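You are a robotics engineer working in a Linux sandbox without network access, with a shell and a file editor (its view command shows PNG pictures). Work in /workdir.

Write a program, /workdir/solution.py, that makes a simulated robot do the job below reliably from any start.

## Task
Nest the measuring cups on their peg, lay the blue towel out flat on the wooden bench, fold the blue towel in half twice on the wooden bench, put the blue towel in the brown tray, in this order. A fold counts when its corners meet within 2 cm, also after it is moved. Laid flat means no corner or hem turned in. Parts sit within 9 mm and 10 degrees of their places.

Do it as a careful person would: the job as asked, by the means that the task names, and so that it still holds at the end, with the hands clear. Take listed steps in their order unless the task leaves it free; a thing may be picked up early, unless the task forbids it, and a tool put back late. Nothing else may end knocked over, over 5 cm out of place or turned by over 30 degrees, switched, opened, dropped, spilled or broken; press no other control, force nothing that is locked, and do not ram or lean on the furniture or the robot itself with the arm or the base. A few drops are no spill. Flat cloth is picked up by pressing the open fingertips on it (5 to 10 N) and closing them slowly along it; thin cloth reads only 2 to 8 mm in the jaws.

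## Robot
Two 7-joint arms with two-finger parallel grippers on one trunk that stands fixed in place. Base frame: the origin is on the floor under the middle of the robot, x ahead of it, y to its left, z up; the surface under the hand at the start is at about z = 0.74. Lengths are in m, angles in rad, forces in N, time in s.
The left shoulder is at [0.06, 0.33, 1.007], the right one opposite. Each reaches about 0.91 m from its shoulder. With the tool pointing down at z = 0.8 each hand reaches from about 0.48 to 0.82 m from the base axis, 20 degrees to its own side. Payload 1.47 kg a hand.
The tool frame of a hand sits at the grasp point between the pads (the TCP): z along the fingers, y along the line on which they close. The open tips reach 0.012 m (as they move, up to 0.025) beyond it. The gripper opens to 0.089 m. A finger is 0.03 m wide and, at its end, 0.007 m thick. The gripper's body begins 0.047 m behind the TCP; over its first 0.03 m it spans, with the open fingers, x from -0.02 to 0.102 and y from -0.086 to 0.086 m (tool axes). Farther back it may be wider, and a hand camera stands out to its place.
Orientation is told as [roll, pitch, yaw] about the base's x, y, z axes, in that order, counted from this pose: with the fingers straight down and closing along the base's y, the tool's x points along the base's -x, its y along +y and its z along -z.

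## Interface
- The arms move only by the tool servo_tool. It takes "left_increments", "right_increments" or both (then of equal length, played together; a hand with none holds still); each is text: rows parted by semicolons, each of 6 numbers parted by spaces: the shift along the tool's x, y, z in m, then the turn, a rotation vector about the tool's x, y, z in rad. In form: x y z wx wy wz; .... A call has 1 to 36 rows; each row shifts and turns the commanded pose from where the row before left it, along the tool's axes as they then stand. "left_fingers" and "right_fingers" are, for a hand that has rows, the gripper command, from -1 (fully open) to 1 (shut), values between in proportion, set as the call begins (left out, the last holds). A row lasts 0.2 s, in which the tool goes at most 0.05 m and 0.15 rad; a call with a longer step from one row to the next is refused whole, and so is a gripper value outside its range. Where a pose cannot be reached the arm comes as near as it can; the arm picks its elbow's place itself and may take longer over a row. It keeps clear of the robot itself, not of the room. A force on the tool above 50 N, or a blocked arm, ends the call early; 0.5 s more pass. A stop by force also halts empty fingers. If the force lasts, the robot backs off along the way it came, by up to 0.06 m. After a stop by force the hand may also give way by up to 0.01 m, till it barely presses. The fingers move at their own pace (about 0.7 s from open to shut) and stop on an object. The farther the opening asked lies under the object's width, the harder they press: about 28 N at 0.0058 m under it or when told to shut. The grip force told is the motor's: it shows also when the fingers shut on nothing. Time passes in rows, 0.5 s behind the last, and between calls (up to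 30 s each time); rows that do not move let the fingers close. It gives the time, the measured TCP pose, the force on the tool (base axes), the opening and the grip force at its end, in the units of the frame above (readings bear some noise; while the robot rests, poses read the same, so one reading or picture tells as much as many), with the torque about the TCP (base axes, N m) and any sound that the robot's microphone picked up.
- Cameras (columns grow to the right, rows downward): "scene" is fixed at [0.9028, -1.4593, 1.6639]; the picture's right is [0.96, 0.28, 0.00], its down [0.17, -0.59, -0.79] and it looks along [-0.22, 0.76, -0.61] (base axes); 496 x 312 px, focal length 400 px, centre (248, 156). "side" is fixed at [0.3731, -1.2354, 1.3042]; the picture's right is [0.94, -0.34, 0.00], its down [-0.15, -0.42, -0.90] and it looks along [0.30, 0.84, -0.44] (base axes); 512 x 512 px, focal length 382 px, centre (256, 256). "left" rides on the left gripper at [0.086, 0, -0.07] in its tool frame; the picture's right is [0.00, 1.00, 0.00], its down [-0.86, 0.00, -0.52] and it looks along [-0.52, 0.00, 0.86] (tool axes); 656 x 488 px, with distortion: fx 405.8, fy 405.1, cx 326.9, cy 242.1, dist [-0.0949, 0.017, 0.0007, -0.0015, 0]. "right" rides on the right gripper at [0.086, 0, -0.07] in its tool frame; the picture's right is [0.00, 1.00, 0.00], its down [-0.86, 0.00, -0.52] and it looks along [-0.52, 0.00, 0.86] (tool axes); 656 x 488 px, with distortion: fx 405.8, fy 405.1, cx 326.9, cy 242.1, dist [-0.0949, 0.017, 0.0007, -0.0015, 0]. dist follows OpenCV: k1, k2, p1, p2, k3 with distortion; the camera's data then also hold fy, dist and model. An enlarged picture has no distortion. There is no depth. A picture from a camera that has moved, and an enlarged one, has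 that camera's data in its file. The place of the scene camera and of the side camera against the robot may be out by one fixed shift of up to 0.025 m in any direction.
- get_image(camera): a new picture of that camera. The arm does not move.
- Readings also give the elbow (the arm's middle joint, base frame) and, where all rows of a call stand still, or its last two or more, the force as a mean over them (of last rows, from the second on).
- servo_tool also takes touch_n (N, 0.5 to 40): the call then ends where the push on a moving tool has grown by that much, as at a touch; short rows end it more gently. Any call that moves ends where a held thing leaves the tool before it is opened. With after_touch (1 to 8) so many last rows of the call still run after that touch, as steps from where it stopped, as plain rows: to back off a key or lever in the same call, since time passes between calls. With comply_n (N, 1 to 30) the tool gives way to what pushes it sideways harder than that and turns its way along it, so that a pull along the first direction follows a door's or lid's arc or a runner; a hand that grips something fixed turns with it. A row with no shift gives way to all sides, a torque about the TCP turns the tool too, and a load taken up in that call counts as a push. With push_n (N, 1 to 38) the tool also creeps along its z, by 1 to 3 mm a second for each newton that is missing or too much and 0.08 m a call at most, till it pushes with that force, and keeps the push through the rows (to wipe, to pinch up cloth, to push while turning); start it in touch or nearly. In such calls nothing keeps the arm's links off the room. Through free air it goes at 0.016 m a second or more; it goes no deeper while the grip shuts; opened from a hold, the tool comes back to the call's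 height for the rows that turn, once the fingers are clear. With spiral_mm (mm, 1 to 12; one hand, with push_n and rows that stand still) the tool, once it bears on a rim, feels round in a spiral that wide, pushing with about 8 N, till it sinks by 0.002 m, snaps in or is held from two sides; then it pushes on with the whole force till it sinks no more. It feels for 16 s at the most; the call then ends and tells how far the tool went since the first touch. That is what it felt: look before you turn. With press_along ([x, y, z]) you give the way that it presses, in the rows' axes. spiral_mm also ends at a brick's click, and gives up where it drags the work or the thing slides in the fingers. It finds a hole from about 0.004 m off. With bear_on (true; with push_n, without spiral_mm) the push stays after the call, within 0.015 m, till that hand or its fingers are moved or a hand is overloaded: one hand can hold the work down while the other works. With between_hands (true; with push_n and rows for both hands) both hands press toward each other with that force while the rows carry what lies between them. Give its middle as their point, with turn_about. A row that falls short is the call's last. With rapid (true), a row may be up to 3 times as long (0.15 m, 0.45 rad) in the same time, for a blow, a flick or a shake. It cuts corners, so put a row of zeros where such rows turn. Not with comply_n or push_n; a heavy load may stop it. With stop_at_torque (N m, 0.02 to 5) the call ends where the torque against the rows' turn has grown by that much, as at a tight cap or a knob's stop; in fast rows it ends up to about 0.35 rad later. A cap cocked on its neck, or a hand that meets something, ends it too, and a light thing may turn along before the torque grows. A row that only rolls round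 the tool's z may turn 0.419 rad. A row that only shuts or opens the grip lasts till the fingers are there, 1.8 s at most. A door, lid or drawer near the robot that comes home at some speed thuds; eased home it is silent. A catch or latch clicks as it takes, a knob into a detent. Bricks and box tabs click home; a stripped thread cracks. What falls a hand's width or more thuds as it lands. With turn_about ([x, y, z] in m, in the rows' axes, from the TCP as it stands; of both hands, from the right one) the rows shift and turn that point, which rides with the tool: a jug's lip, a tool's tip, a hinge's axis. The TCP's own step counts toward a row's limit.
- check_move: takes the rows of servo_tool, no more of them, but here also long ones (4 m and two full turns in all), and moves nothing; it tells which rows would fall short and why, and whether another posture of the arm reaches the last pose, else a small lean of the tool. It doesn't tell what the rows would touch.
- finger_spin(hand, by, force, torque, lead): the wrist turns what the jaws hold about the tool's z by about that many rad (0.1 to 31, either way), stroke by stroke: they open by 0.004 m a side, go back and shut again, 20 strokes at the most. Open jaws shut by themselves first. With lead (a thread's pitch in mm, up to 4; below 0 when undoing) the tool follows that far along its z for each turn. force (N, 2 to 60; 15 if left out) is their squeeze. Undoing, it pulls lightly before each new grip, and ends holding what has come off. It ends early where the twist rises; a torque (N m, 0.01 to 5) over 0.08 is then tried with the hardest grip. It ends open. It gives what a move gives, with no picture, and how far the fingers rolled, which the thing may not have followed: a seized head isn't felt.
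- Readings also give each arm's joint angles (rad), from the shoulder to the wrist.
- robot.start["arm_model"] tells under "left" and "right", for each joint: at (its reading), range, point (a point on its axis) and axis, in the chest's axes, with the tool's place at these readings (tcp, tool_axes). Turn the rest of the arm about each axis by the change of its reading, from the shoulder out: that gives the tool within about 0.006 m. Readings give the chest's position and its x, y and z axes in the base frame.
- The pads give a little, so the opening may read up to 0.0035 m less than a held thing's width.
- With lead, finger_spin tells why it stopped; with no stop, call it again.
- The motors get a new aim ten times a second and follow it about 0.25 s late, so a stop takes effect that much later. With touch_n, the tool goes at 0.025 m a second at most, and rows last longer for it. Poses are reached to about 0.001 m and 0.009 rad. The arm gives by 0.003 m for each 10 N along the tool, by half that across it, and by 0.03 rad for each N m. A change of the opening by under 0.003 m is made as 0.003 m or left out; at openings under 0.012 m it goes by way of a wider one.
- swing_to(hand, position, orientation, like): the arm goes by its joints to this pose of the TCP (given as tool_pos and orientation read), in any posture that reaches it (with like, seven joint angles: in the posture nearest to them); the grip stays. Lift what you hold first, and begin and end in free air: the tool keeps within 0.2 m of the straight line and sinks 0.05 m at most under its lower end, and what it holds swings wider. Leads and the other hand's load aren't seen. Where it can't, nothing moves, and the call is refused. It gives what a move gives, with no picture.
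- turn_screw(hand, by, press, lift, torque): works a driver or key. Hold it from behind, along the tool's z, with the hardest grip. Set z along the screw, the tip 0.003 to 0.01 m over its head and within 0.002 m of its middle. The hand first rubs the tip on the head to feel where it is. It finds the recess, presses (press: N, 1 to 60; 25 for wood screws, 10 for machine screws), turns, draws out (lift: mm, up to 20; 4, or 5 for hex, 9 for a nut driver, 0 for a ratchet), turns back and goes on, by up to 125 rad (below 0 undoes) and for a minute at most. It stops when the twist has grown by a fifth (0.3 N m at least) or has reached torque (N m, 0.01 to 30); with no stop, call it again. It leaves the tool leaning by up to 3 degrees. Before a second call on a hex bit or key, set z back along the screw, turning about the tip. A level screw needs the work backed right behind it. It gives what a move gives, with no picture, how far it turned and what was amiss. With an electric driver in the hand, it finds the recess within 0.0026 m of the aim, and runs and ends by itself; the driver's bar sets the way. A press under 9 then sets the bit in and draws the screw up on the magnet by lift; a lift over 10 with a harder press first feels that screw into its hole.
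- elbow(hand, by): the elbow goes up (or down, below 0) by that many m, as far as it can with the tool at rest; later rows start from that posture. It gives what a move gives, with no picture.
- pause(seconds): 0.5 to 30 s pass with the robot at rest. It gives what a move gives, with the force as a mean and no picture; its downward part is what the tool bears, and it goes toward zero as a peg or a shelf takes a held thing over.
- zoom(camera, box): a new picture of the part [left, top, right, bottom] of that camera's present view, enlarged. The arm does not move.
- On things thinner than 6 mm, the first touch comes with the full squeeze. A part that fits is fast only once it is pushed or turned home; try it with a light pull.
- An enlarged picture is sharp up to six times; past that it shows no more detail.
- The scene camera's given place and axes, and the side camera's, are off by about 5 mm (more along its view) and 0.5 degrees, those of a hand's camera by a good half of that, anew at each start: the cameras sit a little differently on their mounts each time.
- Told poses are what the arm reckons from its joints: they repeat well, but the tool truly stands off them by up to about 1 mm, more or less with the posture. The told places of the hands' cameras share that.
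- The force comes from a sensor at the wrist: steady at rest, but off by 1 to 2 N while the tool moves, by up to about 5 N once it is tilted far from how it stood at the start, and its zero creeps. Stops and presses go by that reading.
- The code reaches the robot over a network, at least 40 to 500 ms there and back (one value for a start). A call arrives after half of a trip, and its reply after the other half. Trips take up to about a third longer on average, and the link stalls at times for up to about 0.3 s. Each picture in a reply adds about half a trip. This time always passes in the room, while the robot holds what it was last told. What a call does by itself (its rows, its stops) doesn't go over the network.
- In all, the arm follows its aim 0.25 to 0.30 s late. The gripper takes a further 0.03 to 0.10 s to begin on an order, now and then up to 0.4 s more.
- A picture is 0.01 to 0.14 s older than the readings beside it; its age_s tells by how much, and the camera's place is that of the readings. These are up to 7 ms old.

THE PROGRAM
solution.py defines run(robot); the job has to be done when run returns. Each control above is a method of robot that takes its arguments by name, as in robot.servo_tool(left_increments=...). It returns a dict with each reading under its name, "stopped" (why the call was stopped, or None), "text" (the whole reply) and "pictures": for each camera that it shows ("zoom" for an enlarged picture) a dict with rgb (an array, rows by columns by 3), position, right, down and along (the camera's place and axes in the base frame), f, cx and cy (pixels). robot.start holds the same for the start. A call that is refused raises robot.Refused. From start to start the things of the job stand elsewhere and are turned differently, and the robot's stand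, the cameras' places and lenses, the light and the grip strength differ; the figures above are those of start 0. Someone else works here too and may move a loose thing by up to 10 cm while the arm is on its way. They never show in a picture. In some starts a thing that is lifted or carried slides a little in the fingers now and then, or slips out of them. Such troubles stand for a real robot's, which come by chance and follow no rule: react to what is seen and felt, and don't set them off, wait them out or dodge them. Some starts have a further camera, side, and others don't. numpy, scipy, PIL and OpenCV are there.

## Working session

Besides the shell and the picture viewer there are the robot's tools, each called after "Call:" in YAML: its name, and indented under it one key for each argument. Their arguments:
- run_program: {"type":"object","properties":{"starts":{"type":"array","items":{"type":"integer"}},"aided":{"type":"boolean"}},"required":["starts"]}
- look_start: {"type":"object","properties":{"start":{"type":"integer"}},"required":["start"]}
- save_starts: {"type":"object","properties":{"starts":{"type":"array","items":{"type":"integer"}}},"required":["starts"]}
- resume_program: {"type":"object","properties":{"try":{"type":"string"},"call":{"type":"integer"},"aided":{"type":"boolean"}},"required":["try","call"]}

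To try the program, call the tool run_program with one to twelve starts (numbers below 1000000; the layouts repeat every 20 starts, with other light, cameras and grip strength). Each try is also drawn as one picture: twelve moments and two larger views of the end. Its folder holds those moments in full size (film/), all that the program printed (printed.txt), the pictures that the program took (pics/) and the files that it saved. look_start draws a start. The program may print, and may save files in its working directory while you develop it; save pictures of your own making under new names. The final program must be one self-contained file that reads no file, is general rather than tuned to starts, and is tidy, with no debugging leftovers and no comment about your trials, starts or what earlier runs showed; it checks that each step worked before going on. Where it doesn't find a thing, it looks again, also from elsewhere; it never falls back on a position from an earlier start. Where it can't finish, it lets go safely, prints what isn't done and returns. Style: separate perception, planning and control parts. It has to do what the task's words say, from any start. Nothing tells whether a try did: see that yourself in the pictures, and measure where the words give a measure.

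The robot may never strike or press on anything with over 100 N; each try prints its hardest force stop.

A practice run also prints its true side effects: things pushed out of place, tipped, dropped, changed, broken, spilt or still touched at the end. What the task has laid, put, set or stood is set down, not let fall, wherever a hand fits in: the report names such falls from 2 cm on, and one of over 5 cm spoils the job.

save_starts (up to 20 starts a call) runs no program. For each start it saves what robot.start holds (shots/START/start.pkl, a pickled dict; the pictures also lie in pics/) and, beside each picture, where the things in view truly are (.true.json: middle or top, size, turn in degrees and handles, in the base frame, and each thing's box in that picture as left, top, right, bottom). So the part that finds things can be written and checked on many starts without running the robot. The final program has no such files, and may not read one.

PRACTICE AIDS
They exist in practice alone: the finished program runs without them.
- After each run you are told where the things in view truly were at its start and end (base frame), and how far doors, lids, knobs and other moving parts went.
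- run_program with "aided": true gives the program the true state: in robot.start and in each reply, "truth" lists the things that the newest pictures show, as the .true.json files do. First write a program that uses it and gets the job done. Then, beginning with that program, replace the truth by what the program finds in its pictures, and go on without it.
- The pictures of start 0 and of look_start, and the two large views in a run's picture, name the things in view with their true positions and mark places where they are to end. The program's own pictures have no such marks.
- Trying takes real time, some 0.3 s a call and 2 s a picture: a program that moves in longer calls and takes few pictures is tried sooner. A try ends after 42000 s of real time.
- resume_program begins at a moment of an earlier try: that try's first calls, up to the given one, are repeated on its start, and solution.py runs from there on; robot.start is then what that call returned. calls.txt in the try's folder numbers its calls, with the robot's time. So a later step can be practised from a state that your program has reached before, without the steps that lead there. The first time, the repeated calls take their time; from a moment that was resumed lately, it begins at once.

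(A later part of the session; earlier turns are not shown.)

View /workdir/tmp/a.png

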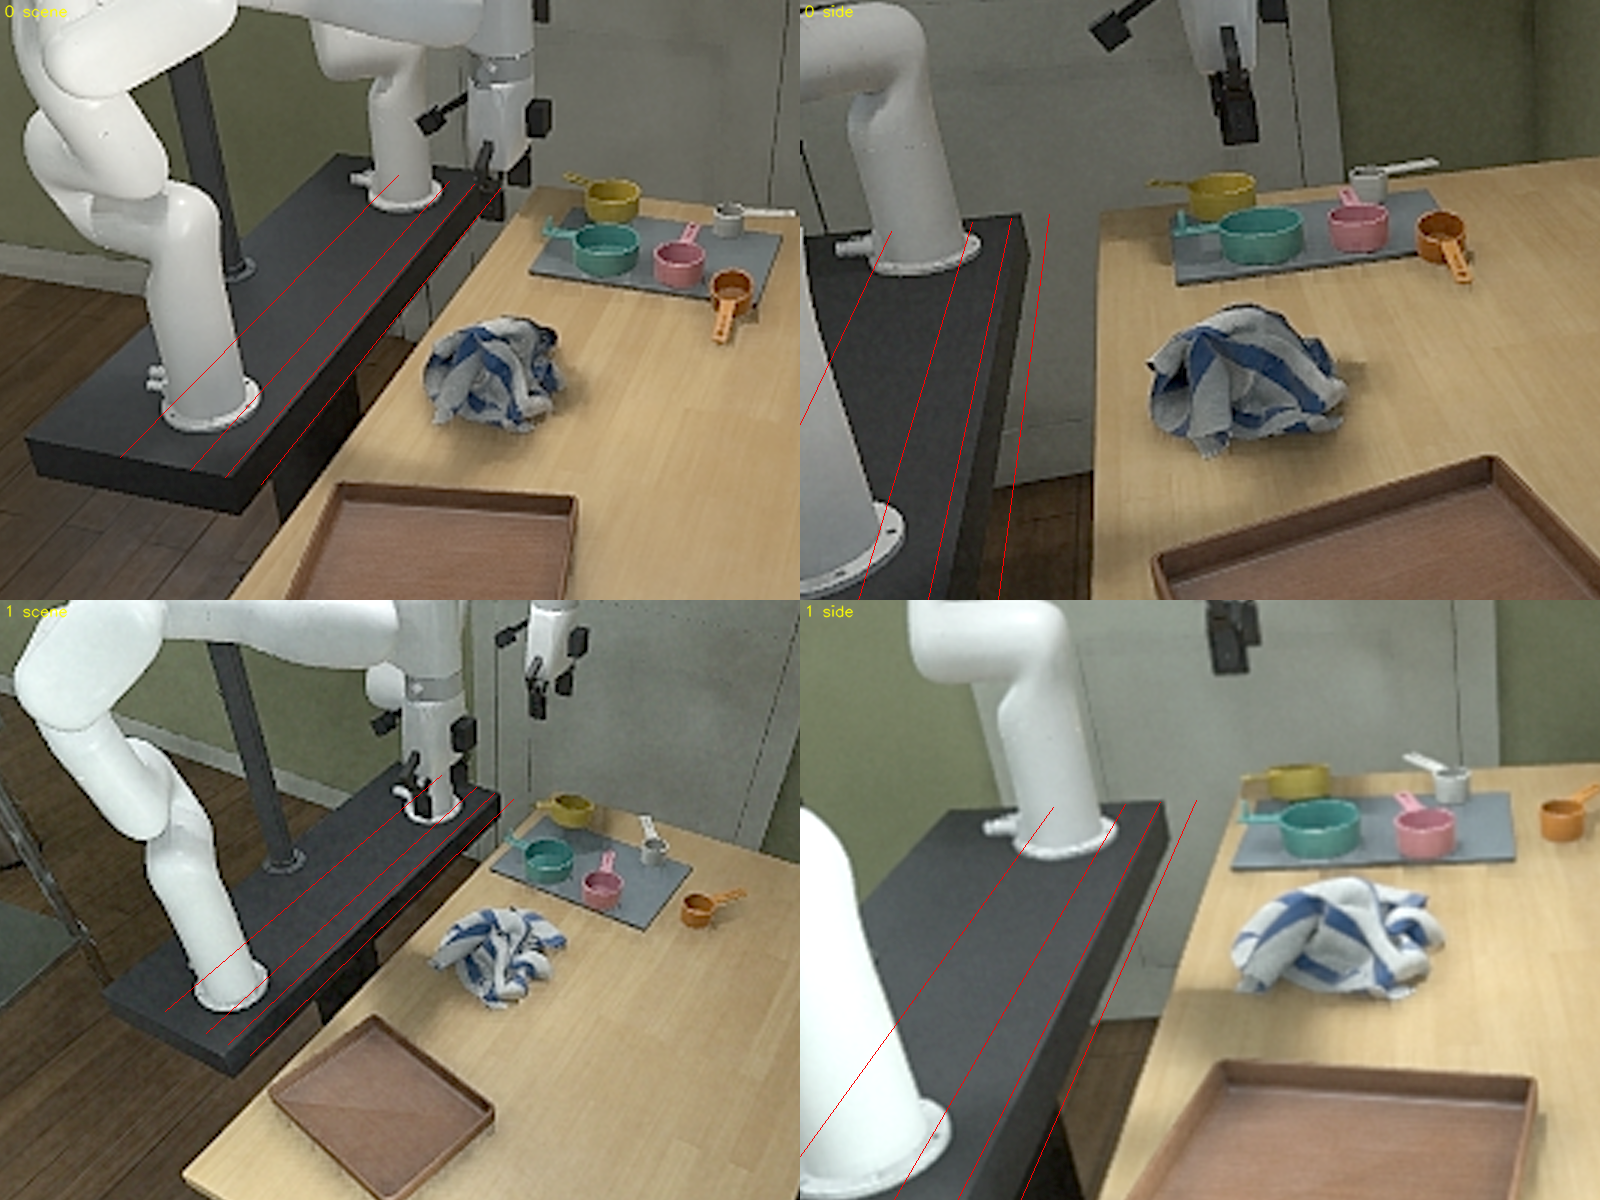

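```bash
cd /workdir; for s in 7 6; do echo == $s; sed -n '/ACTION fold1/,/ERR tray/p' runs/034_start$s/log.txt | cut -c1-260 | grep -v "get_i"; done | head -150
```

```text
== 7
ACTION fold1
#201 t=433.7 w=4 servo[12] right_fi=-0.04 left_fin=-0.04 l [0.503 0.02  0.873] [-0.   -0.    1.67] F[ 0.1 -0.2  1.1] op0.0455/0 q[ 0.8  0.3 -0.2  1.9  0.1  0.9 -0.9] | r [ 0.537 -0.281  0.875] [-0.   -0.   -1.46] F[ 0.1 -0.1  0.3] op0.0462/0 q[ 0.3  0.2 -0.2  
#202 t=435.5 w=2 servo[5]  l [0.505 0.021 0.772] [-0.    0.    1.68] F[-0.1 -0.4  1.1] op0.0455/0 q[ 0.7  0.5 -0.1  2.   0.1  0.7 -0.9] | r [ 0.536 -0.281  0.773] [-0.   -0.   -1.46] F[-0.2  0.3  0.3] op0.0459/0 q[ 0.3  0.4 -0.2  2.2  0.2  0.6 -1.7]  
#203 t=437.0 w=3 servo[4] push_n=8 left_fin=-0.04 right_fi=-0.04 l [0.505 0.02  0.764] [-0.    0.    1.67] F[-1.2  0.9  8.3] op0.0459/1 q[ 0.7  0.5 -0.1  1.9  0.1  0.7 -0.9] | r [ 0.537 -0.28   0.765] [ 0.   -0.   -1.46] F[-1.7 -0.8  9.2] op0.0466/1 q[ 0.3  0.
#204 t=443.2 w=28 servo[4] push_n=8 left_fin=1.0 right_fi=1.0 l [0.506 0.019 0.765] [-0.    0.01  1.68] F[-0.3  0.6  8.7] op0.0033/7 q[ 0.7  0.5 -0.1  1.9  0.1  0.7 -0.9] | r [ 0.539 -0.28   0.766] [ 0.01 -0.   -1.46] F[-0.2  0.1  7. ] op0.0030/7 q[ 0.3  0.4 -
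#205 t=444.1 w=4 servo[1]  l [0.504 0.02  0.772] [0.   0.   1.68] F[-0.1  0.   0.8] op0.0030/6 q[ 0.7  0.5 -0.1  2.   0.1  0.7 -0.9] | r [ 0.536 -0.28   0.774] [ 0.   -0.   -1.46] F[-0.3  0.2  0. ] op0.0030/8 q[ 0.3  0.4 -0.2  2.2  0.1  0.6 -1.7]  
  PINCH {'left': 0.003, 'right': 0.003}
#206 t=446.4 w=9 servo[8]  l [0.504 0.021 0.949] [0.   0.   1.68] F[-0.1 -0.2  0.6] op0.0030/6 q[ 0.7  0.2 -0.1  1.8  0.   1.1 -0.9] | r [ 0.537 -0.28   0.95 ] [ 0.   -0.   -1.46] F[0.  0.1 0.1] op0.0030/8 q[ 0.4  0.  -0.3  2.   0.   1.1 -1.6]  
#207 t=449.6 w=14 servo[9]  l [0.633 0.076 0.997] [-0.35 -0.    1.87] F[-0.2 -0.1  0.6] op0.0030/6 q[ 0.7  0.3 -0.2  1.6 -0.2  1.  -0.7] | r [ 0.721 -0.21   0.998] [ 0.35  0.   -1.27] F[-0.2  0.1  0.2] op0.0030/7 q[ 0.3  0.4 -0.2  1.5  0.2  0.9 -1.8]  
#208 t=451.2 w=6 pause[] seconds=1.0 l [0.633 0.076 0.997] [-0.35 -0.    1.87] F[-0.3 -0.2  0.8] op0.0030/6 q[ 0.7  0.3 -0.2  1.6 -0.2  1.  -0.7] | r [ 0.721 -0.21   0.998] [ 0.35  0.   -1.27] F[-0.1  0.2  0.1] op0.0030/8 q[ 0.3  0.4 -0.2  1.5  0.2  0.9 -1.8] 
   TOWEL open 0.09 top 0.992 [[0.74, -0.223, 0.769], [0.751, -0.211, 0.771], [0.659, 0.102, 0.769], [0.627, 0.088, 0.768]] {}
#210 t=457.1 w=27 servo[21]  l [ 0.354 -0.009  0.78 ] [-0.35 -0.    1.87] F[0.  0.3 1. ] op0.0030/6 q[ 1.1  0.2 -0.2  2.4 -0.7  0.5  0.3] | r [ 0.443 -0.296  0.78 ] [ 0.35  0.   -1.27] F[-0.1  0.2  0.4] op0.0030/7 q[ 0.2  0.1  0.   2.7  1.1  0.  -2.7]  
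   TOWEL open 0.5 top 0.774 [[0.647, -0.252, 0.743], [0.649, -0.244, 0.745], [0.556, 0.07, 0.749], [0.554, 0.068, 0.741]] {}
#212 t=458.5 w=4 servo[1] left_fin=0.1 right_fi=0.1 l [ 0.354 -0.009  0.78 ] [-0.35 -0.    1.87] F[-0.3  0.2  1.1] op0.0400/0 q[ 1.1  0.2 -0.2  2.4 -0.7  0.5  0.3] | r [ 0.443 -0.296  0.78 ] [ 0.35  0.   -1.27] F[-0.2  0.3  0.5] op0.0400/0 q[ 0.2  0.1  0.   2.
#213 t=459.9 w=2 servo[3]  l [ 0.321 -0.018  0.789] [-0.35 -0.    1.87] F[-0.6  0.   0.9] op0.0400/0 q[ 1.1  0.2 -0.1  2.4 -0.7  0.5  0.3] | r [ 0.41  -0.306  0.79 ] [ 0.35  0.   -1.27] F[ 0.  -0.1  0.5] op0.0400/0 q[ 0.2 -0.1  0.   2.9  1.   0.  -2.7]  
#214 t=460.8 w=1 servo[1] left_fin=0.1 right_fi=0.1 l [ 0.321 -0.018  0.789] [-0.35 -0.    1.87] F[-0.4 -0.1  0.8] op0.0400/0 q[ 1.1  0.2 -0.1  2.4 -0.7  0.5  0.3] | r [ 0.41  -0.306  0.79 ] [ 0.35  0.   -1.27] F[ 0.1 -0.1  0.5] op0.0400/0 q[ 0.2 -0.1  0.   2.
#215 t=462.1 w=1 servo[3]  l [ 0.32  -0.018  0.9  ] [-0.35  0.    1.87] F[-0.4 -0.1  0.6] op0.0400/0 q[ 1.1 -0.1 -0.1  2.4 -0.5  0.8  0.1] | r [ 0.409 -0.307  0.901] [ 0.35  0.   -1.27] F[0.1 0.  0.5] op0.0400/0 q[-0.1 -0.5  0.2  2.9  0.4  0.5 -2.1]  
#216 t=465.4 w=2 servo[12] right_fi=-1.0 left_fin=-1.0 l [0.358 0.4   1.08 ] [ 0.    0.   -3.14] F[-0.6 -0.1  0.9] op0.0888/0 q[ 0.6 -0.8 -0.6  2.2 -0.4  1.6  0.2] | r [ 0.492 -0.175  1.223] [ 0.    0.37 -1.57] F[-0.1  0.   0.5] op0.0888/0 q[-0.2 -0.   0.3  1.
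LOOK 10 call 217 t=465 held [] area 0.516 open 0.51  [[0.647, -0.252, 0.743], [0.649, -0.244, 0.745], [0.556, 0.07, 0.749], [0.554, 0.068, 0.741]]
  QUAD sides [0.233 0.339 0.23  0.336] gaps [4. 3. 1. 8.] len [230 230 232 234 234 234 232 231 228 227] wid [337 337 335 337 338 337 338 339 337 339]
ERR fold1 pairs [-2. -8. -2.] [-2. -2. -8.] max4 335 flat4 335 top 0.756 [[45, -162, 2], [47, -154, 4], [-45, 160, 8], [-47, 158, 0]]
ACTION fold2 tent 0.046 8 0.08 0.015
  GATHER before white 3 blue 9 z [2. 4. 8. 0.]
#218 t=473.0 w=4 servo[18] left_fin=-0.04 right_fi=-0.04 l [ 0.573 -0.097  0.873] [-0.   -0.   -2.84] F[-0.1 -0.2  1. ] op0.0459/0 q[ 0.9  0.8 -0.3  1.2  0.2  1.2  0.9] | r [ 0.403 -0.148  0.874] [ 0.    0.   -2.85] F[-0.2  0.2  0.5] op0.0462/0 q[-0.2 -0.2  0.
#219 t=474.6 w=2 servo[5]  r [ 0.404 -0.149  0.772] [ 0.    0.   -2.84] F[ 0.  -0.2  0.6] op0.0462/0 q[-0.2  0.2  0.7  2.5 -0.2  0.5  0.4]  
#220 t=476.1 w=4 servo[4] push_n=8 right_fi=-0.04 r [ 0.405 -0.148  0.765] [ 0.    0.   -2.84] F[-2.9 -0.7 11. ] op0.0466/2 q[-0.2  0.2  0.6  2.5 -0.3  0.5  0.4]  
#221 t=479.2 w=12 servo[4] push_n=8 right_fi=1.0 r [ 0.405 -0.148  0.767] [-0.    0.01 -2.84] F[ 0.3 -0.4  7.4] op0.0041/28 q[-0.2  0.2  0.7  2.5 -0.3  0.5  0.4]  
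#222 t=481.0 w=7 servo[5]  r [ 0.421 -0.143  0.844] [-0.   -0.   -2.85] F[-0.2  0.4  0.4] op0.0041/28 q[-0.2 -0.   0.7  2.4  0.   0.7  0.2]  
  SHOT 1 tent [[0.617, -0.256, 0.742], [0.621, -0.248, 0.744], [0.531, 0.058, 0.749], [0.53, 0.056, 0.741]] 0.835
#224 t=482.8 w=7 servo[5]  l [ 0.572 -0.097  0.772] [ 0.   -0.   -2.84] F[-0.4 -0.9  1.1] op0.0459/0 q[ 0.9  0.9 -0.3  1.2  0.3  1.   0.9]  
#225 t=484.2 w=6 servo[4] push_n=8 left_fin=-0.04 l [ 0.572 -0.098  0.765] [ 0.    0.   -2.84] F[-2.3  0.7  5.9] op0.0462/1 q[ 0.9  0.9 -0.3  1.2  0.3  1.   0.9]  
#226 t=487.1 w=18 servo[4] push_n=8 left_fin=1.0 l [ 0.572 -0.1    0.766] [ 0.    0.   -2.85] F[-1.3 -1.   8.1] op0.0044/28 q[ 0.9  0.9 -0.3  1.2  0.3  1.   0.9]  
#227 t=488.7 w=13 servo[5]  r [ 0.407 -0.148  0.77 ] [ 0.    0.01 -2.85] F[ 1.5 -1.  13.8] op0.0041/28 q[-0.2  0.2  0.6  2.5 -0.3  0.5  0.4]  
#228 t=489.6 w=6 servo[1]  l [ 0.57  -0.098  0.778] [-0.   -0.   -2.85] F[-2.7 -1.   0.6] op0.0044/28 q[ 0.9  0.9 -0.3  1.2  0.3  1.   0.9] | r [ 0.404 -0.149  0.784] [-0.    0.   -2.84] F[2.3 0.8 0.8] op0.0041/28 q[-0.2  0.1  0.7  2.5 -0.2  0.5  0.3]  
  PINCH {'left': 0.0044, 'right': 0.0041}
  SHOT 2 tent 0.046 8 [[0.619, -0.229, 0.742], [0.622, -0.22, 0.745], [0.548, 0.034, 0.749], [0.544, 0.036, 0.741]] 0.784
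  GATHER after white 61 blue 71 z [1. 4. 8. 0.]
#230 t=491.5 w=11 servo[5]  l [ 0.57  -0.098  0.894] [-0.    0.   -2.85] F[-2.8 -1.1  0.2] op0.0044/28 q[ 0.9  0.8 -0.3  1.1  0.2  1.2  0.9] | r [ 0.405 -0.149  0.893] [-0.    0.   -2.85] F[2.2 0.8 0.7] op0.0041/28 q[-0.2 -0.2  0.7  2.4  0.2  0.9  0. ]  
#231 t=494.1 w=16 servo[10]  l [0.459 0.095 0.94 ] [-0.34  0.   -2.7 ] F[-1.8 -0.8  0.1] op0.0044/28 q[ 1.   0.3 -0.4  1.8 -0.1  1.4  1. ] | r [0.301 0.023 0.94 ] [-0.35  0.   -2.7 ] F[1.6 0.7 0.6] op0.0041/28 q[ 0.  -0.3  0.7  2.4  0.6  0.9 -0. ]  
#232 t=495.7 w=10 pause[] seconds=1.0 l [0.458 0.095 0.941] [-0.34  0.   -2.7 ] F[-1.5 -0.6  0.2] op0.0044/28 q[ 1.   0.3 -0.4  1.8 -0.1  1.4  1. ] | r [0.301 0.022 0.94 ] [-0.35  0.   -2.7 ] F[1.  0.  0.7] op0.0041/28 q[ 0.  -0.3  0.7  2.4  0.6  0.9 -0. ]  
   TOWEL open 0.08 top 0.943 [[0.483, 0.114, 0.774], [0.477, 0.105, 0.787], [0.483, 0.134, 0.795], [0.469, 0.108, 0.772]] {}
#234 t=500.1 w=26 servo[17]  l [ 0.554 -0.116  0.78 ] [-0.21  0.06 -2.71] F[-0.7  0.   1.4] op0.0044/28 q[ 0.9  1.1 -0.3  0.8  0.1  1.4  1.2] | r [ 0.4   -0.191  0.779] [-0.35 -0.   -2.71] F[-0.1  0.   1. ] op0.0041/28 q[-0.2  0.1  0.4  2.6  0.5  0.6 -0.6]  
   TOWEL open 0.23 top 0.785 [[0.529, 0.025, 0.741], [0.517, -0.031, 0.741], [0.541, 0.018, 0.746], [0.517, 0.024, 0.743]] {}
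#236 t=501.5 w=6 servo[1] left_fin=0.1 right_fi=0.1 l [ 0.554 -0.116  0.78 ] [-0.21  0.06 -2.71] F[-0.3  0.1  1. ] op0.0403/0 q[ 0.9  1.1 -0.3  0.8  0.1  1.4  1.2] | r [ 0.4   -0.191  0.779] [-0.35 -0.   -2.71] F[-0.3  0.   0.8] op0.0400/0 q[-0.2  0.1  0.4  2.
#237 t=502.6 w=3 servo[3]  l [ 0.561 -0.13   0.786] [-0.21  0.06 -2.71] F[0.  0.3 1. ] op0.0403/0 q[ 0.8  1.3 -0.3  0.4  0.2  1.6  1.2] | r [ 0.409 -0.212  0.785] [-0.35 -0.   -2.71] F[-0.3  0.2  0.8] op0.0400/0 q[-0.2  0.1  0.4  2.5  0.5  0.7 -0.7]  
#238 t=503.4 w=1 servo[1] left_fin=0.1 right_fi=0.1 l [ 0.56  -0.13   0.786] [-0.21  0.06 -2.71] F[-0.3  0.4  1. ] op0.0403/0 q[ 0.8  1.3 -0.3  0.4  0.2  1.6  1.2] | r [ 0.409 -0.212  0.785] [-0.35 -0.   -2.71] F[-0.4  0.   0.8] op0.0400/0 q[-0.2  0.1  0.4  2.
#239 t=504.6 w=1 servo[3]  l [ 0.559 -0.129  0.824] [-0.21  0.06 -2.71] F[-0.3  0.3  0.7] op0.0403/0 q[ 0.8  1.3 -0.3  0.4  0.1  1.6  1.2] | r [ 0.41  -0.212  0.862] [-0.35  0.   -2.71] F[-0.6  0.   0.9] op0.0400/0 q[-0.2 -0.1  0.4  2.5  0.5  0.9 -0.6]  
#240 t=505.5 w=1 servo[2]  l [ 0.557 -0.127  0.841] [-0.21  0.06 -2.71] F[-0.2  0.1  1.1] op0.0403/0 q[ 0.8  1.3 -0.3  0.4  0.1  1.7  1.2] | r [ 0.409 -0.213  0.881] [-0.35 -0.   -2.71] F[-0.3  0.7  0.7] op0.0400/0 q[-0.2 -0.2  0.4  2.5  0.5  1.  -0.6]  
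#241 t=510.2 w=3 servo[18] left_fin=-1.0 l [0.36  0.401 1.08 ] [ 0.    0.   -3.14] F[-0.2 -0.3  0.8] op0.0888/0 q[ 0.7 -0.8 -0.6  2.2 -0.4  1.6  0.2]  
#242 t=513.2 w=2 servo[12] right_fi=-1.0 r [ 0.449 -0.145  1.093] [ 0.    0.37 -1.57] F[-0.3  0.   0.6] op0.0888/0 q[-0.1 -0.3  0.3  2.   0.4  1.3 -1.5]  
LOOK 11 call 243 t=513 held [] area 0.257 open 0.26  [[0.528, 0.026, 0.741], [0.517, -0.03, 0.741], [0.539, 0.021, 0.746], [0.515, 0.025, 0.743]]
  QUAD sides [0.22  0.172 0.226 0.178] gaps [8. 4. 3. 8.] len [223 223 221 221 222 223 223 222 228 228] wid [175 177 177 179 175 172 174 174 173 174]
ERR fold2 pairs [11. 56.  0.] [-24.   4.  -3.] max4 57 flat4 57 top 0.767 [[3, 15, 0], [-8, -40, 0], [14, 10, 5], [-10, 14, 2]]
ACTION carry [ 0.491 -0.164] [ 0.321 -0.947]
#244 t=516.6 w=2 servo[12] right_fi=-0.01 l [0.36  0.401 1.08 ] [ 0.    0.   -3.14] F[-0.4  0.   1.1] op0.0888/0 q[ 0.7 -0.8 -0.6  2.2 -0.4  1.6  0.2] | r [ 0.493 -0.168  0.879] [-0.22 -0.   -2.82] F[-0.6  0.2  0.2] op0.0451/0 q[-0.1  0.1  0.4  2.2  0.2  0.9 -
#245 t=518.2 w=1 servo[5]  r [ 0.493 -0.169  0.777] [-0.22  0.   -2.82] F[-0.1 -0.1  0.9] op0.0451/0 q[-0.1  0.3  0.4  2.3  0.2  0.6 -0.2]  
#246 t=519.7 w=3 servo[4] push_n=5 right_fi=-0.01 r [ 0.492 -0.168  0.772] [-0.22  0.   -2.82] F[-0.2  0.1  0.6] op0.0451/0 q[-0.1  0.3  0.4  2.3  0.2  0.6 -0.2]  
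#247 t=520.5 w=3 servo[1] push_n=5 right_fi=0.32 r [ 0.489 -0.16   0.772] [-0.22  0.   -2.82] F[-0.2  0.1  0.6] op0.0300/0 q[-0.1  0.3  0.4  2.3  0.2  0.6 -0.2]  
#248 t=521.4 w=4 servo[1] push_n=5 right_fi=0.64 r [ 0.488 -0.154  0.771] [-0.22  0.   -2.82] F[-0.1 -0.5  1. ] op0.0159/0 q[-0.1  0.3  0.4  2.3  0.2  0.6 -0.2]  
#249 t=522.7 w=8 servo[3] push_n=5 right_fi=1.0 r [ 0.486 -0.146  0.773] [-0.22  0.   -2.82] F[ 0.4 -1.1  3.7] op0.0044/28 q[-0.1  0.3  0.4  2.3  0.2  0.5 -0.2]  
#250 t=523.5 w=4 servo[1]  r [ 0.484 -0.146  0.791] [-0.22  0.   -2.82] F[0.  0.1 0.5] op0.0041/28 q[-0.1  0.3  0.4  2.3  0.2  0.6 -0.2]  
  PINCH 0.0041
  SHOT 3 scooped [[0.529, 0.032, 0.741], [0.516, -0.026, 0.741], [0.54, 0.028, 0.747], [0.517, 0.032, 0.742]] 0.78
#252 t=531.2 w=45 servo[34]  r [ 0.434 -0.54   0.788] [-0.3  -0.    3.12] F[-0.2  0.1  0.6] op0.0037/28 q[-0.6  0.3  0.   2.2  0.3  0.8 -0.8]  
   TOWEL open 0.25 top 0.777 [[0.545, -0.377, 0.747], [0.532, -0.378, 0.747], [0.548, -0.385, 0.758], [0.54, -0.375, 0.75]] {}
#254 t=532.4 w=9 servo[1] right_fi=0.32 r [ 0.434 -0.539  0.789] [-0.3  -0.    3.12] F[-0.3  0.   0.6] op0.0296/0 q[-0.6  0.3  0.   2.2  0.3  0.8 -0.8]  
#255 t=533.4 w=6 servo[2]  r [ 0.433 -0.551  0.805] [-0.3   0.    3.12] F[-0.2 -0.1  0.7] op0.0296/0 q[-0.7  0.3  0.   2.2  0.3  0.9 -0.8]  
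#256 t=534.3 w=1 servo[1] right_fi=0.32 r [ 0.433 -0.551  0.804] [-0.3  -0.    3.12] F[-0.3 -0.1  0.8] op0.0296/0 q[-0.7  0.3  0.   2.2  0.3  0.9 -0.8]  
#257 t=535.3 w=1 servo[2]  r [ 0.433 -0.551  0.9  ] [-0.3   0.    3.12] F[-0.5  0.4  0.8] op0.0296/0 q[-0.6  0.1 -0.   2.1  0.3  1.1 -0.8]  
#258 t=538.4 w=3 servo[12] right_fi=-1.0 left_fin=-1.0 l [0.36 0.4  1.08] [-0.   -0.    3.14] F[-0.2 -0.3  1.1] op0.0888/0 q[ 0.7 -0.8 -0.6  2.2 -0.4  1.6  0.2] | r [ 0.433 -0.52   1.093] [-0.    0.36 -1.57] F[-0.1 -0.1  0.3] op0.0888/0 q[-0.6 -0.  -0.   1.7  
LOOK 12 call 259 t=538 held [] area 0.273 open 0.26  [[0.545, -0.377, 0.747], [0.532, -0.378, 0.747], [0.548, -0.385, 0.758], [0.54, -0.375, 0.75]]
  QUAD sides [0.24  0.176 0.227 0.18 ] gaps [10.  1.  3.  8.] len [240 236 236 236 232 234 232 230 230 230] wid [176 176 180 180 178 178 178 176 176 176]
ERR tray pairs [13.  1.  0.] [-8. 10. -8.] max4 21 flat4 17 top 0.765 [[4, 2, 6], [-9, 1, 6], [7, -6, 17], [-1, 4, 9]]
== 6
ACTION fold1
#240 t=565.9 w=5 servo[12] right_fi=-0.04 left_fin=-0.04 l [0.493 0.065 0.873] [-0.    0.    1.52] F[ 0.1 -0.1 -0.3] op0.0456/0 q[-0.   0.3  0.6  2.  -0.2  0.9 -0.9] | r [ 0.481 -0.229  0.874] [ 0.   -0.   -1.61] F[-0.3 -0.1  0.1] op0.0464/0 q[ 0.4  0.  -0.1  
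#241 t=567.6 w=2 servo[5]  l [0.493 0.065 0.772] [ 0.   -0.    1.53] F[ 0.2 -0.2 -0.5] op0.0456/0 q[ 0.   0.5  0.5  2.1 -0.4  0.7 -0.8] | r [ 0.481 -0.23   0.772] [-0.    0.   -1.61] F[-0.2 -0.2  0.1] op0.0464/0 q[ 0.4  0.2 -0.2  2.4  0.1  0.5 -1.4]  
#242 t=569.1 w=7 servo[4] push_n=8 left_fin=-0.04 right_fi=-0.04 l [0.494 0.065 0.765] [-0.    0.    1.53] F[-1.7  0.6  8.8] op0.0461/1 q[ 0.   0.5  0.5  2.1 -0.4  0.7 -0.8] | r [ 0.483 -0.23   0.765] [ 0.    0.   -1.61] F[-2.5 -1.4 10.1] op0.0473/2 q[ 0.4  0.
#243 t=575.5 w=46 servo[4] push_n=8 left_fin=1.0 right_fi=1.0 l [0.495 0.065 0.766] [-0.01  0.    1.53] F[-0.2  0.3  8. ] op0.0024/9 q[ 0.   0.5  0.5  2.1 -0.4  0.7 -0.8] | r [ 0.483 -0.229  0.766] [ 0.    0.   -1.61] F[-0.9 -1.2  9. ] op0.0027/12 q[ 0.4  0.3 
#244 t=576.4 w=6 servo[1]  l [0.493 0.066 0.773] [ 0.   -0.    1.53] F[ 0.4 -0.2 -0.4] op0.0024/9 q[ 0.   0.5  0.5  2.1 -0.4  0.7 -0.8] | r [ 0.481 -0.23   0.773] [-0.    0.   -1.61] F[-0.5  0.2 -0.1] op0.0027/13 q[ 0.4  0.2 -0.2  2.4  0.1  0.5 -1.4]  
  PINCH {'left': 0.0024, 'right': 0.0027}
#245 t=578.8 w=17 servo[8]  l [0.494 0.066 0.95 ] [ 0.   -0.    1.53] F[ 0.3 -0.5 -1.2] op0.0024/10 q[-0.1  0.2  0.7  1.9 -0.1  1.1 -1. ] | r [ 0.481 -0.229  0.95 ] [-0.    0.   -1.61] F[-0.5 -0.2 -0.7] op0.0027/13 q[ 0.4 -0.1 -0.2  2.2 -0.   1.  -1.3]  
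#246 t=581.7 w=20 servo[11]  l [0.644 0.11  0.997] [-0.35  0.    1.87] F[ 0.4 -0.4 -0.6] op0.0020/9 q[ 0.   0.3  0.5  1.6 -0.5  1.  -0.6] | r [ 0.731 -0.171  0.997] [ 0.35 -0.01 -1.28] F[ 0.1 -0.3 -0.4] op0.0027/13 q[ 0.3  0.5 -0.2  1.4  0.1  0.9 -1.7]  
#247 t=583.4 w=11 pause[] seconds=1.0 l [0.644 0.11  0.996] [-0.35  0.    1.87] F[ 0.4 -0.3 -0.7] op0.0020/9 q[ 0.   0.3  0.5  1.6 -0.5  1.  -0.6] | r [ 0.731 -0.171  0.997] [ 0.35 -0.01 -1.28] F[ 0.1 -0.3 -0.5] op0.0027/13 q[ 0.3  0.5 -0.2  1.4  0.1  0.9 -1.7
   TOWEL open 0.09 top 0.99 [[0.744, -0.178, 0.762], [0.768, -0.175, 0.775], [0.674, 0.134, 0.756], [0.642, 0.099, 0.786]] {}
#249 t=588.7 w=35 servo[21]  l [0.365 0.023 0.779] [-0.35  0.    1.87] F[ 0.3 -0.7 -0.2] op0.0020/9 q[ 0.3  0.2  0.5  2.4 -0.9  0.6  0.4] | r [ 0.451 -0.259  0.781] [ 0.35 -0.   -1.27] F[ 0.1 -0.3 -0.4] op0.0027/12 q[ 0.1  0.1  0.2  2.7  0.8 -0.  -2.3]  
   TOWEL open 0.48 top 0.774 [[0.659, -0.204, 0.742], [0.653, -0.214, 0.753], [0.582, 0.1, 0.744], [0.511, 0.059, 0.743]] {}
#251 t=590.4 w=7 servo[1] left_fin=0.1 right_fi=0.1 l [0.365 0.022 0.779] [-0.36  0.    1.87] F[ 0.2 -0.3 -0.1] op0.0399/0 q[ 0.3  0.2  0.5  2.4 -0.9  0.6  0.4] | r [ 0.451 -0.259  0.781] [ 0.35 -0.   -1.27] F[ 0.2 -0.5 -0.3] op0.0396/0 q[ 0.1  0.1  0.2  2.7  
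#252 t=591.9 w=2 servo[3]  l [0.332 0.012 0.79 ] [-0.36  0.    1.87] F[ 0.4 -0.5 -0.3] op0.0399/0 q[ 0.4  0.2  0.6  2.5 -0.9  0.6  0.4] | r [ 0.418 -0.269  0.79 ] [ 0.35 -0.   -1.27] F[ 0.3 -0.2 -0.5] op0.0396/0 q[ 0.1 -0.   0.3  2.8  0.9 -0.  -2.4]  
#253 t=592.8 w=1 servo[1] left_fin=0.1 right_fi=0.1 l [0.332 0.012 0.789] [-0.36  0.    1.87] F[ 0.1 -0.3 -0.3] op0.0399/0 q[ 0.4  0.2  0.6  2.5 -0.9  0.6  0.4] | r [ 0.418 -0.269  0.79 ] [ 0.35 -0.   -1.27] F[ 0.2 -0.3 -0.1] op0.0396/0 q[ 0.1 -0.   0.3  2.8  
#254 t=594.4 w=1 servo[3]  l [0.332 0.012 0.901] [-0.36  0.    1.87] F[ 0.3 -0.2 -0.6] op0.0405/0 q[ 0.4 -0.2  0.6  2.4 -0.3  0.8 -0. ] | r [ 0.418 -0.27   0.901] [ 0.35  0.   -1.27] F[ 0.  -0.4 -0.7] op0.0396/0 q[-0.1 -0.5  0.3  2.8  0.4  0.5 -2. ]  
#255 t=598.3 w=3 servo[12] right_fi=-1.0 left_fin=-1.0 l [0.36  0.399 1.08 ] [-0.    0.   -3.14] F[ 0.  -0.2 -0.2] op0.0887/0 q[-0.1 -0.6 -0.1  2.2 -0.1  1.5 -0.2] | r [ 0.504 -0.14   1.223] [-0.    0.37 -1.57] F[-0.1 -0.4  0.1] op0.0884/0 q[-0.1  0.   0.4  1.
LOOK 12 call 256 t=598 held [] area 0.499 open 0.49  [[0.659, -0.204, 0.742], [0.653, -0.214, 0.753], [0.583, 0.1, 0.744], [0.512, 0.059, 0.743]]
  QUAD sides [0.244 0.323 0.224 0.325] gaps [8. 5. 1. 8.] len [243 241 240 237 232 230 230 229 228 224] wid [328 324 326 325 321 324 324 323 323 321]
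ERR fold1 pairs [  6.  10. -11.] [-71. -41.  -1.] max4 322 flat4 322 top 0.766 [[57, -139, 1], [51, -149, 12], [-19, 165, 3], [-90, 124, 2]]
ACTION fold2 tent 0.046 8 0.08 0.015
  GATHER before white 35 blue 14 z [ 1. 12.  3.  2.]
#257 t=604.8 w=5 servo[12] right_fi=-0.04 r [ 0.422 -0.115  0.874] [-0.    0.   -2.84] F[-0.7 -0.3  0.1] op0.0461/0 q[-0.2 -0.   0.7  2.4  0.   0.8  0.2]  
#258 t=608.7 w=3 servo[12] left_fin=-0.04 l [ 0.593 -0.063  0.875] [ 0.   -0.   -2.84] F[ 0.3 -0.3 -0.7] op0.0464/0 q[ 0.4  0.8  0.3  1.2 -0.2  1.2  1.1]  
#259 t=610.6 w=4 servo[5]  r [ 0.421 -0.117  0.772] [ 0.    0.   -2.84] F[-0.5 -0.1  0.5] op0.0461/0 q[-0.1  0.3  0.6  2.4 -0.3  0.5  0.5]  
#260 t=612.1 w=7 servo[4] push_n=8 right_fi=-0.04 r [ 0.422 -0.116  0.765] [ 0.    0.   -2.84] F[-3.2 -0.8  9.4] op0.0464/1 q[-0.1  0.3  0.6  2.4 -0.3  0.5  0.5]  
#261 t=614.9 w=18 servo[4] push_n=8 right_fi=1.0 r [ 0.423 -0.115  0.767] [ 0.    0.   -2.84] F[-0.4 -0.4  8.1] op0.0065/16 q[-0.1  0.3  0.6  2.4 -0.3  0.5  0.5]  
#262 t=616.6 w=11 servo[5]  r [ 0.439 -0.111  0.843] [ 0.    0.   -2.84] F[-0.3 -0.4 -0.1] op0.0024/5 q[-0.2  0.1  0.7  2.3 -0.1  0.7  0.3]  
  SHOT 1 tent [[0.63, -0.219, 0.741], [0.621, -0.229, 0.753], [0.57, 0.093, 0.743], [0.502, 0.057, 0.742]] 0.835
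#264 t=619.4 w=16 servo[5]  l [ 0.592 -0.064  0.772] [-0.   -0.   -2.84] F[ 0.1  0.1 -0.8] op0.0464/0 q[ 0.5  0.9  0.3  1.3 -0.3  1.   1.1]  
#265 t=621.0 w=10 servo[4] push_n=8 left_fin=-0.04 l [ 0.593 -0.065  0.766] [ 0.    0.   -2.84] F[-0.9  1.3  6.9] op0.0467/1 q[ 0.5  0.9  0.3  1.3 -0.3  1.   1.1]  
#266 t=624.0 w=25 servo[4] push_n=8 left_fin=1.0 l [ 0.594 -0.065  0.767] [ 0.   -0.   -2.85] F[-1.2  0.9  8.1] op0.0044/28 q[ 0.5  0.9  0.3  1.3 -0.3  1.   1.1]  
#267 t=625.8 w=16 servo[5]  r [ 0.424 -0.115  0.768] [ 0.    0.01 -2.84] F[-0.3  0.7 11.5] op0.0024/5 q[-0.1  0.3  0.6  2.4 -0.3  0.5  0.5]  
#268 t=626.7 w=9 servo[1]  l [ 0.591 -0.064  0.779] [-0.   -0.01 -2.85] F[ 0.1 -0.3 -1. ] op0.0044/28 q[ 0.5  0.9  0.3  1.3 -0.2  1.   1.1] | r [ 0.421 -0.117  0.783] [ 0.    0.   -2.84] F[ 0.1 -0.1 -0.1] op0.0024/5 q[-0.1  0.2  0.6  2.4 -0.3  0.5  0.4]  
  PINCH {'left': 0.0044, 'right': 0.0024}
  SHOT 2 tent 0.046 8 [[0.632, -0.205, 0.741], [0.624, -0.209, 0.754], [0.588, 0.068, 0.744], [0.507, 0.054, 0.742]] 0.781
  GATHER after white 48 blue 57 z [ 0. 13.  3.  1.]
#270 t=628.8 w=17 servo[5]  l [ 0.59  -0.064  0.893] [ 0.   -0.01 -2.85] F[ 0.  -0.4 -0.8] op0.0044/28 q[ 0.5  0.8  0.3  1.2 -0.2  1.2  1. ] | r [ 0.421 -0.117  0.893] [ 0.    0.   -2.84] F[ 0.1 -0.2  0.2] op0.0024/4 q[-0.1 -0.1  0.7  2.3  0.1  0.9  0.2]  
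#271 t=631.8 w=25 servo[11]  l [0.458 0.146 0.941] [-0.34  0.   -2.7 ] F[-0.1 -0.5 -0.9] op0.0041/27 q[ 0.3  0.1  0.2  1.9 -0.2  1.4  1.1] | r [0.3   0.071 0.941] [-0.36  0.   -2.71] F[ 0.1 -0.2  0.1] op0.0024/5 q[ 0.1 -0.1  0.8  2.3  0.5  0.9  0.1]  
#272 t=633.5 w=15 pause[] seconds=1.0 l [0.459 0.145 0.941] [-0.34  0.   -2.7 ] F[-0.2 -0.4 -0.7] op0.0041/28 q[ 0.3  0.1  0.2  1.9 -0.2  1.4  1.1] | r [0.3   0.071 0.941] [-0.36  0.   -2.71] F[-0.1 -0.2  0.2] op0.0024/5 q[ 0.1 -0.1  0.8  2.3  0.5  0.9  0.1]  
   TOWEL open 0.11 top 0.939 [[0.461, 0.157, 0.765], [0.461, 0.132, 0.777], [0.472, 0.174, 0.789], [0.432, 0.18, 0.773]] {}
#274 t=638.1 w=39 servo[17]  l [ 0.557 -0.067  0.779] [-0.3   0.03 -2.71] F[-0.7 -0.1 -0.3] op0.0041/28 q[ 0.6  1.1  0.2  0.9 -0.3  1.5  1.3] | r [ 0.399 -0.142  0.779] [-0.35  0.   -2.71] F[ 0.  -0.2  0.8] op0.0024/5 q[-0.2  0.2  0.6  2.5  0.5  0.6 -0.5]  
   TOWEL open 0.26 top 0.781 [[0.498, 0.074, 0.741], [0.511, 0.032, 0.745], [0.542, 0.071, 0.742], [0.49, 0.073, 0.749]] {}
#276 t=639.8 w=6 servo[1] left_fin=0.1 right_fi=0.1 l [ 0.557 -0.067  0.78 ] [-0.31  0.03 -2.71] F[ 0.  -0.1 -0.3] op0.0399/0 q[ 0.6  1.1  0.2  0.9 -0.3  1.5  1.3] | r [ 0.399 -0.142  0.779] [-0.35  0.   -2.71] F[-0.3 -0.4  0.3] op0.0396/0 q[-0.2  0.2  0.6  2.
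#277 t=641.1 w=4 servo[3]  l [ 0.565 -0.087  0.786] [-0.31  0.02 -2.71] F[-0.2 -0.2 -0.5] op0.0399/0 q[ 0.7  1.3  0.1  0.4 -0.2  1.7  1.2] | r [ 0.413 -0.174  0.79 ] [-0.35  0.   -2.71] F[-0.5 -0.4  0. ] op0.0396/0 q[-0.2  0.1  0.5  2.5  0.5  0.6 -0.6]  
#278 t=642.1 w=1 servo[1] left_fin=0.1 right_fi=0.1 l [ 0.566 -0.087  0.786] [-0.31  0.02 -2.71] F[-0.2 -0.2 -0.6] op0.0399/0 q[ 0.7  1.3  0.1  0.4 -0.2  1.7  1.2] | r [ 0.413 -0.173  0.789] [-0.35  0.   -2.71] F[-0.6 -0.2  0. ] op0.0396/0 q[-0.2  0.1  0.5  2.
#279 t=643.4 w=1 servo[3]  l [ 0.564 -0.086  0.824] [-0.3   0.03 -2.71] F[ 0.1  0.  -0.7] op0.0399/0 q[ 0.7  1.3  0.1  0.4 -0.2  1.7  1.2] | r [ 0.413 -0.173  0.863] [-0.35  0.   -2.71] F[-0.4 -0.4  0. ] op0.0396/0 q[-0.3 -0.1  0.5  2.4  0.5  0.9 -0.5]  
#280 t=644.4 w=1 servo[2]  l [ 0.563 -0.085  0.841] [-0.3   0.02 -2.71] F[-0.2 -0.4 -0.5] op0.0399/0 q[ 0.7  1.2  0.   0.4 -0.2  1.7  1.2] | r [ 0.414 -0.173  0.881] [-0.35  0.   -2.71] F[-0.5 -0.3  0. ] op0.0396/0 q[-0.3 -0.1  0.5  2.4  0.5  0.9 -0.5]  
#281 t=649.0 w=3 servo[18] left_fin=-1.0 l [0.359 0.401 1.082] [0.   0.01 3.14] F[ 0.1 -0.1 -0.5] op0.0887/0 q[ 0.2 -0.6 -0.3  2.2 -0.2  1.5 -0.1]  
#282 t=652.1 w=2 servo[12] right_fi=-1.0 r [ 0.45  -0.095  1.093] [-0.    0.37 -1.57] F[ 0.1 -0.6  0.1] op0.0887/0 q[-0.1 -0.2  0.4  2.   0.5  1.3 -1.4]  
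LOOK 13 call 283 t=652 held [] area 0.276 open 0.27  [[0.498, 0.074, 0.741], [0.511, 0.032, 0.746], [0.542, 0.073, 0.743], [0.49, 0.074, 0.749]]
  QUAD sides [0.245 0.174 0.236 0.184] gaps [21. 10. 10. 15.] len [219 246 245 243 241 240 240 238 239 229] wid [149 176 182 180 181 180 179 178 173 166]
ERR fold2 pairs [-13.  42.  -5.] [-52.   1.   6.] max4 52 flat4 52 top 0.769 [[-12, 11, 0], [1, -31, 5], [32, 10, 2], [-20, 11, 8]]
ACTION carry [ 0.484 -0.113] [ 0.346 -0.938]
#284 t=655.8 w=2 servo[12] right_fi=-0.01 l [0.361 0.399 1.08 ] [0.   0.   3.14] F[-0.2 -0.2 -0.4] op0.0887/0 q[ 0.2 -0.6 -0.3  2.2 -0.2  1.5 -0.1] | r [ 0.485 -0.117  0.879] [-0.22 -0.   -2.79] F[-0.4 -0.5  0. ] op0.0452/0 q[-0.1  0.1  0.5  2.2  0.2  0.9 -0.1
#285 t=657.6 w=2 servo[5]  r [ 0.486 -0.118  0.777] [-0.22 -0.   -2.79] F[-0.5 -0.2  0.2] op0.0452/0 q[-0.1  0.4  0.5  2.2  0.1  0.6 -0.1]  
#286 t=659.1 w=4 servo[4] push_n=5 right_fi=-0.01 r [ 0.485 -0.116  0.769] [-0.22 -0.   -2.79] F[-0.5 -0.3  0.2] op0.0452/0 q[-0.1  0.4  0.5  2.2  0.1  0.6 -0.1]  
#287 t=660.6 w=4 servo[1] push_n=5 right_fi=0.32 r [ 0.482 -0.109  0.769] [-0.22 -0.   -2.79] F[-0.4 -0.4  0.1] op0.0304/0 q[-0.1  0.4  0.5  2.2  0.1  0.5 -0. ]  
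#288 t=662.0 w=4 servo[1] push_n=5 right_fi=0.64 r [ 0.48  -0.102  0.769] [-0.22 -0.   -2.79] F[-0.3 -0.4  0.1] op0.0163/1 q[-0.1  0.4  0.5  2.2  0.1  0.5 -0. ]  
#289 t=663.4 w=6 servo[3] push_n=5 right_fi=1.0 r [ 0.477 -0.093  0.766] [-0.22  0.   -2.79] F[-1.2 -0.8  3.8] op0.0020/28 q[-0.   0.4  0.5  2.2  0.1  0.5 -0. ]  
#290 t=664.3 w=5 servo[1]  r [ 0.476 -0.093  0.785] [-0.22 -0.   -2.79] F[-0.6 -0.3 -0.1] op0.0020/28 q[-0.   0.4  0.5  2.2  0.1  0.6 -0. ]  
  PINCH 0.002
  SHOT 3 scooped [[0.494, 0.087, 0.741], [0.509, 0.042, 0.741], [0.54, 0.084, 0.744], [0.486, 0.086, 0.75]] 0.778
#292 t=666.0 w=5 servo[1] right_fi=0.32 r [ 0.477 -0.093  0.785] [-0.22 -0.   -2.79] F[-0.4 -0.1  0.1] op0.0299/0 q[-0.   0.4  0.5  2.2  0.1  0.6 -0. ]  
#293 t=667.4 w=3 servo[3]  r [ 0.477 -0.093  0.9  ] [-0.22 -0.   -2.79] F[-0.4 -0.2 -0.2] op0.0299/0 q[-0.1  0.1  0.5  2.1  0.2  0.9 -0. ]  
#294 t=670.7 w=2 servo[12] right_fi=-1.0 left_fin=-1.0 l [0.36 0.4  1.08] [-0.   -0.    3.14] F[ 0.1 -0.4 -0.7] op0.0887/0 q[ 0.2 -0.6 -0.3  2.2 -0.2  1.5 -0.1] | r [ 0.428 -0.486  1.093] [ 0.    0.37 -1.57] F[ 0.  -0.5  0.1] op0.0887/0 q[-0.4 -0.1 -0.2  1.8  
LOOK 14 call 295 t=671 held [] area 0.000 open 0.28  [[0.494, 0.086, 0.741], [0.509, 0.042, 0.741], [0.539, 0.085, 0.744], [0.486, 0.086, 0.75]]
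#296 t=674.2 w=2 servo[12] right_fi=-1.0 left_fin=-1.0 l [0.36 0.4  1.08] [-0.    0.    3.14] F[-0.1 -0.4 -0.2] op0.0887/0 q[ 0.2 -0.6 -0.3  2.2 -0.2  1.5 -0.1] | r [ 0.524 -0.132  1.224] [ 0.    0.37 -1.57] F[-0.1 -0.7 -0.1] op0.0887/0 q[-0.   0.1  0.3  1.2  
LOOK 15 call 297 t=674 held [] area 0.280 open 0.28  [[0.494, 0.086, 0.741], [0.509, 0.042, 0.741], [0.539, 0.085, 0.744], [0.486, 0.086, 0.75]]
  QUAD sides [0.25  0.175 0.236 0.182] gaps [24.  7.  6.  7.] len [209 248 246 246 245 242 241 236 236 238] wid [159 177 186 180 177 178 177 179 176 172]
ERR tray pairs [-15.  44.   0.] [-53.   1.   6.] max4 53 flat4 53 top 0.766 [[-13, 11, 0], [2, -33, 0], [32, 10, 3], [-21, 11, 9]]
```

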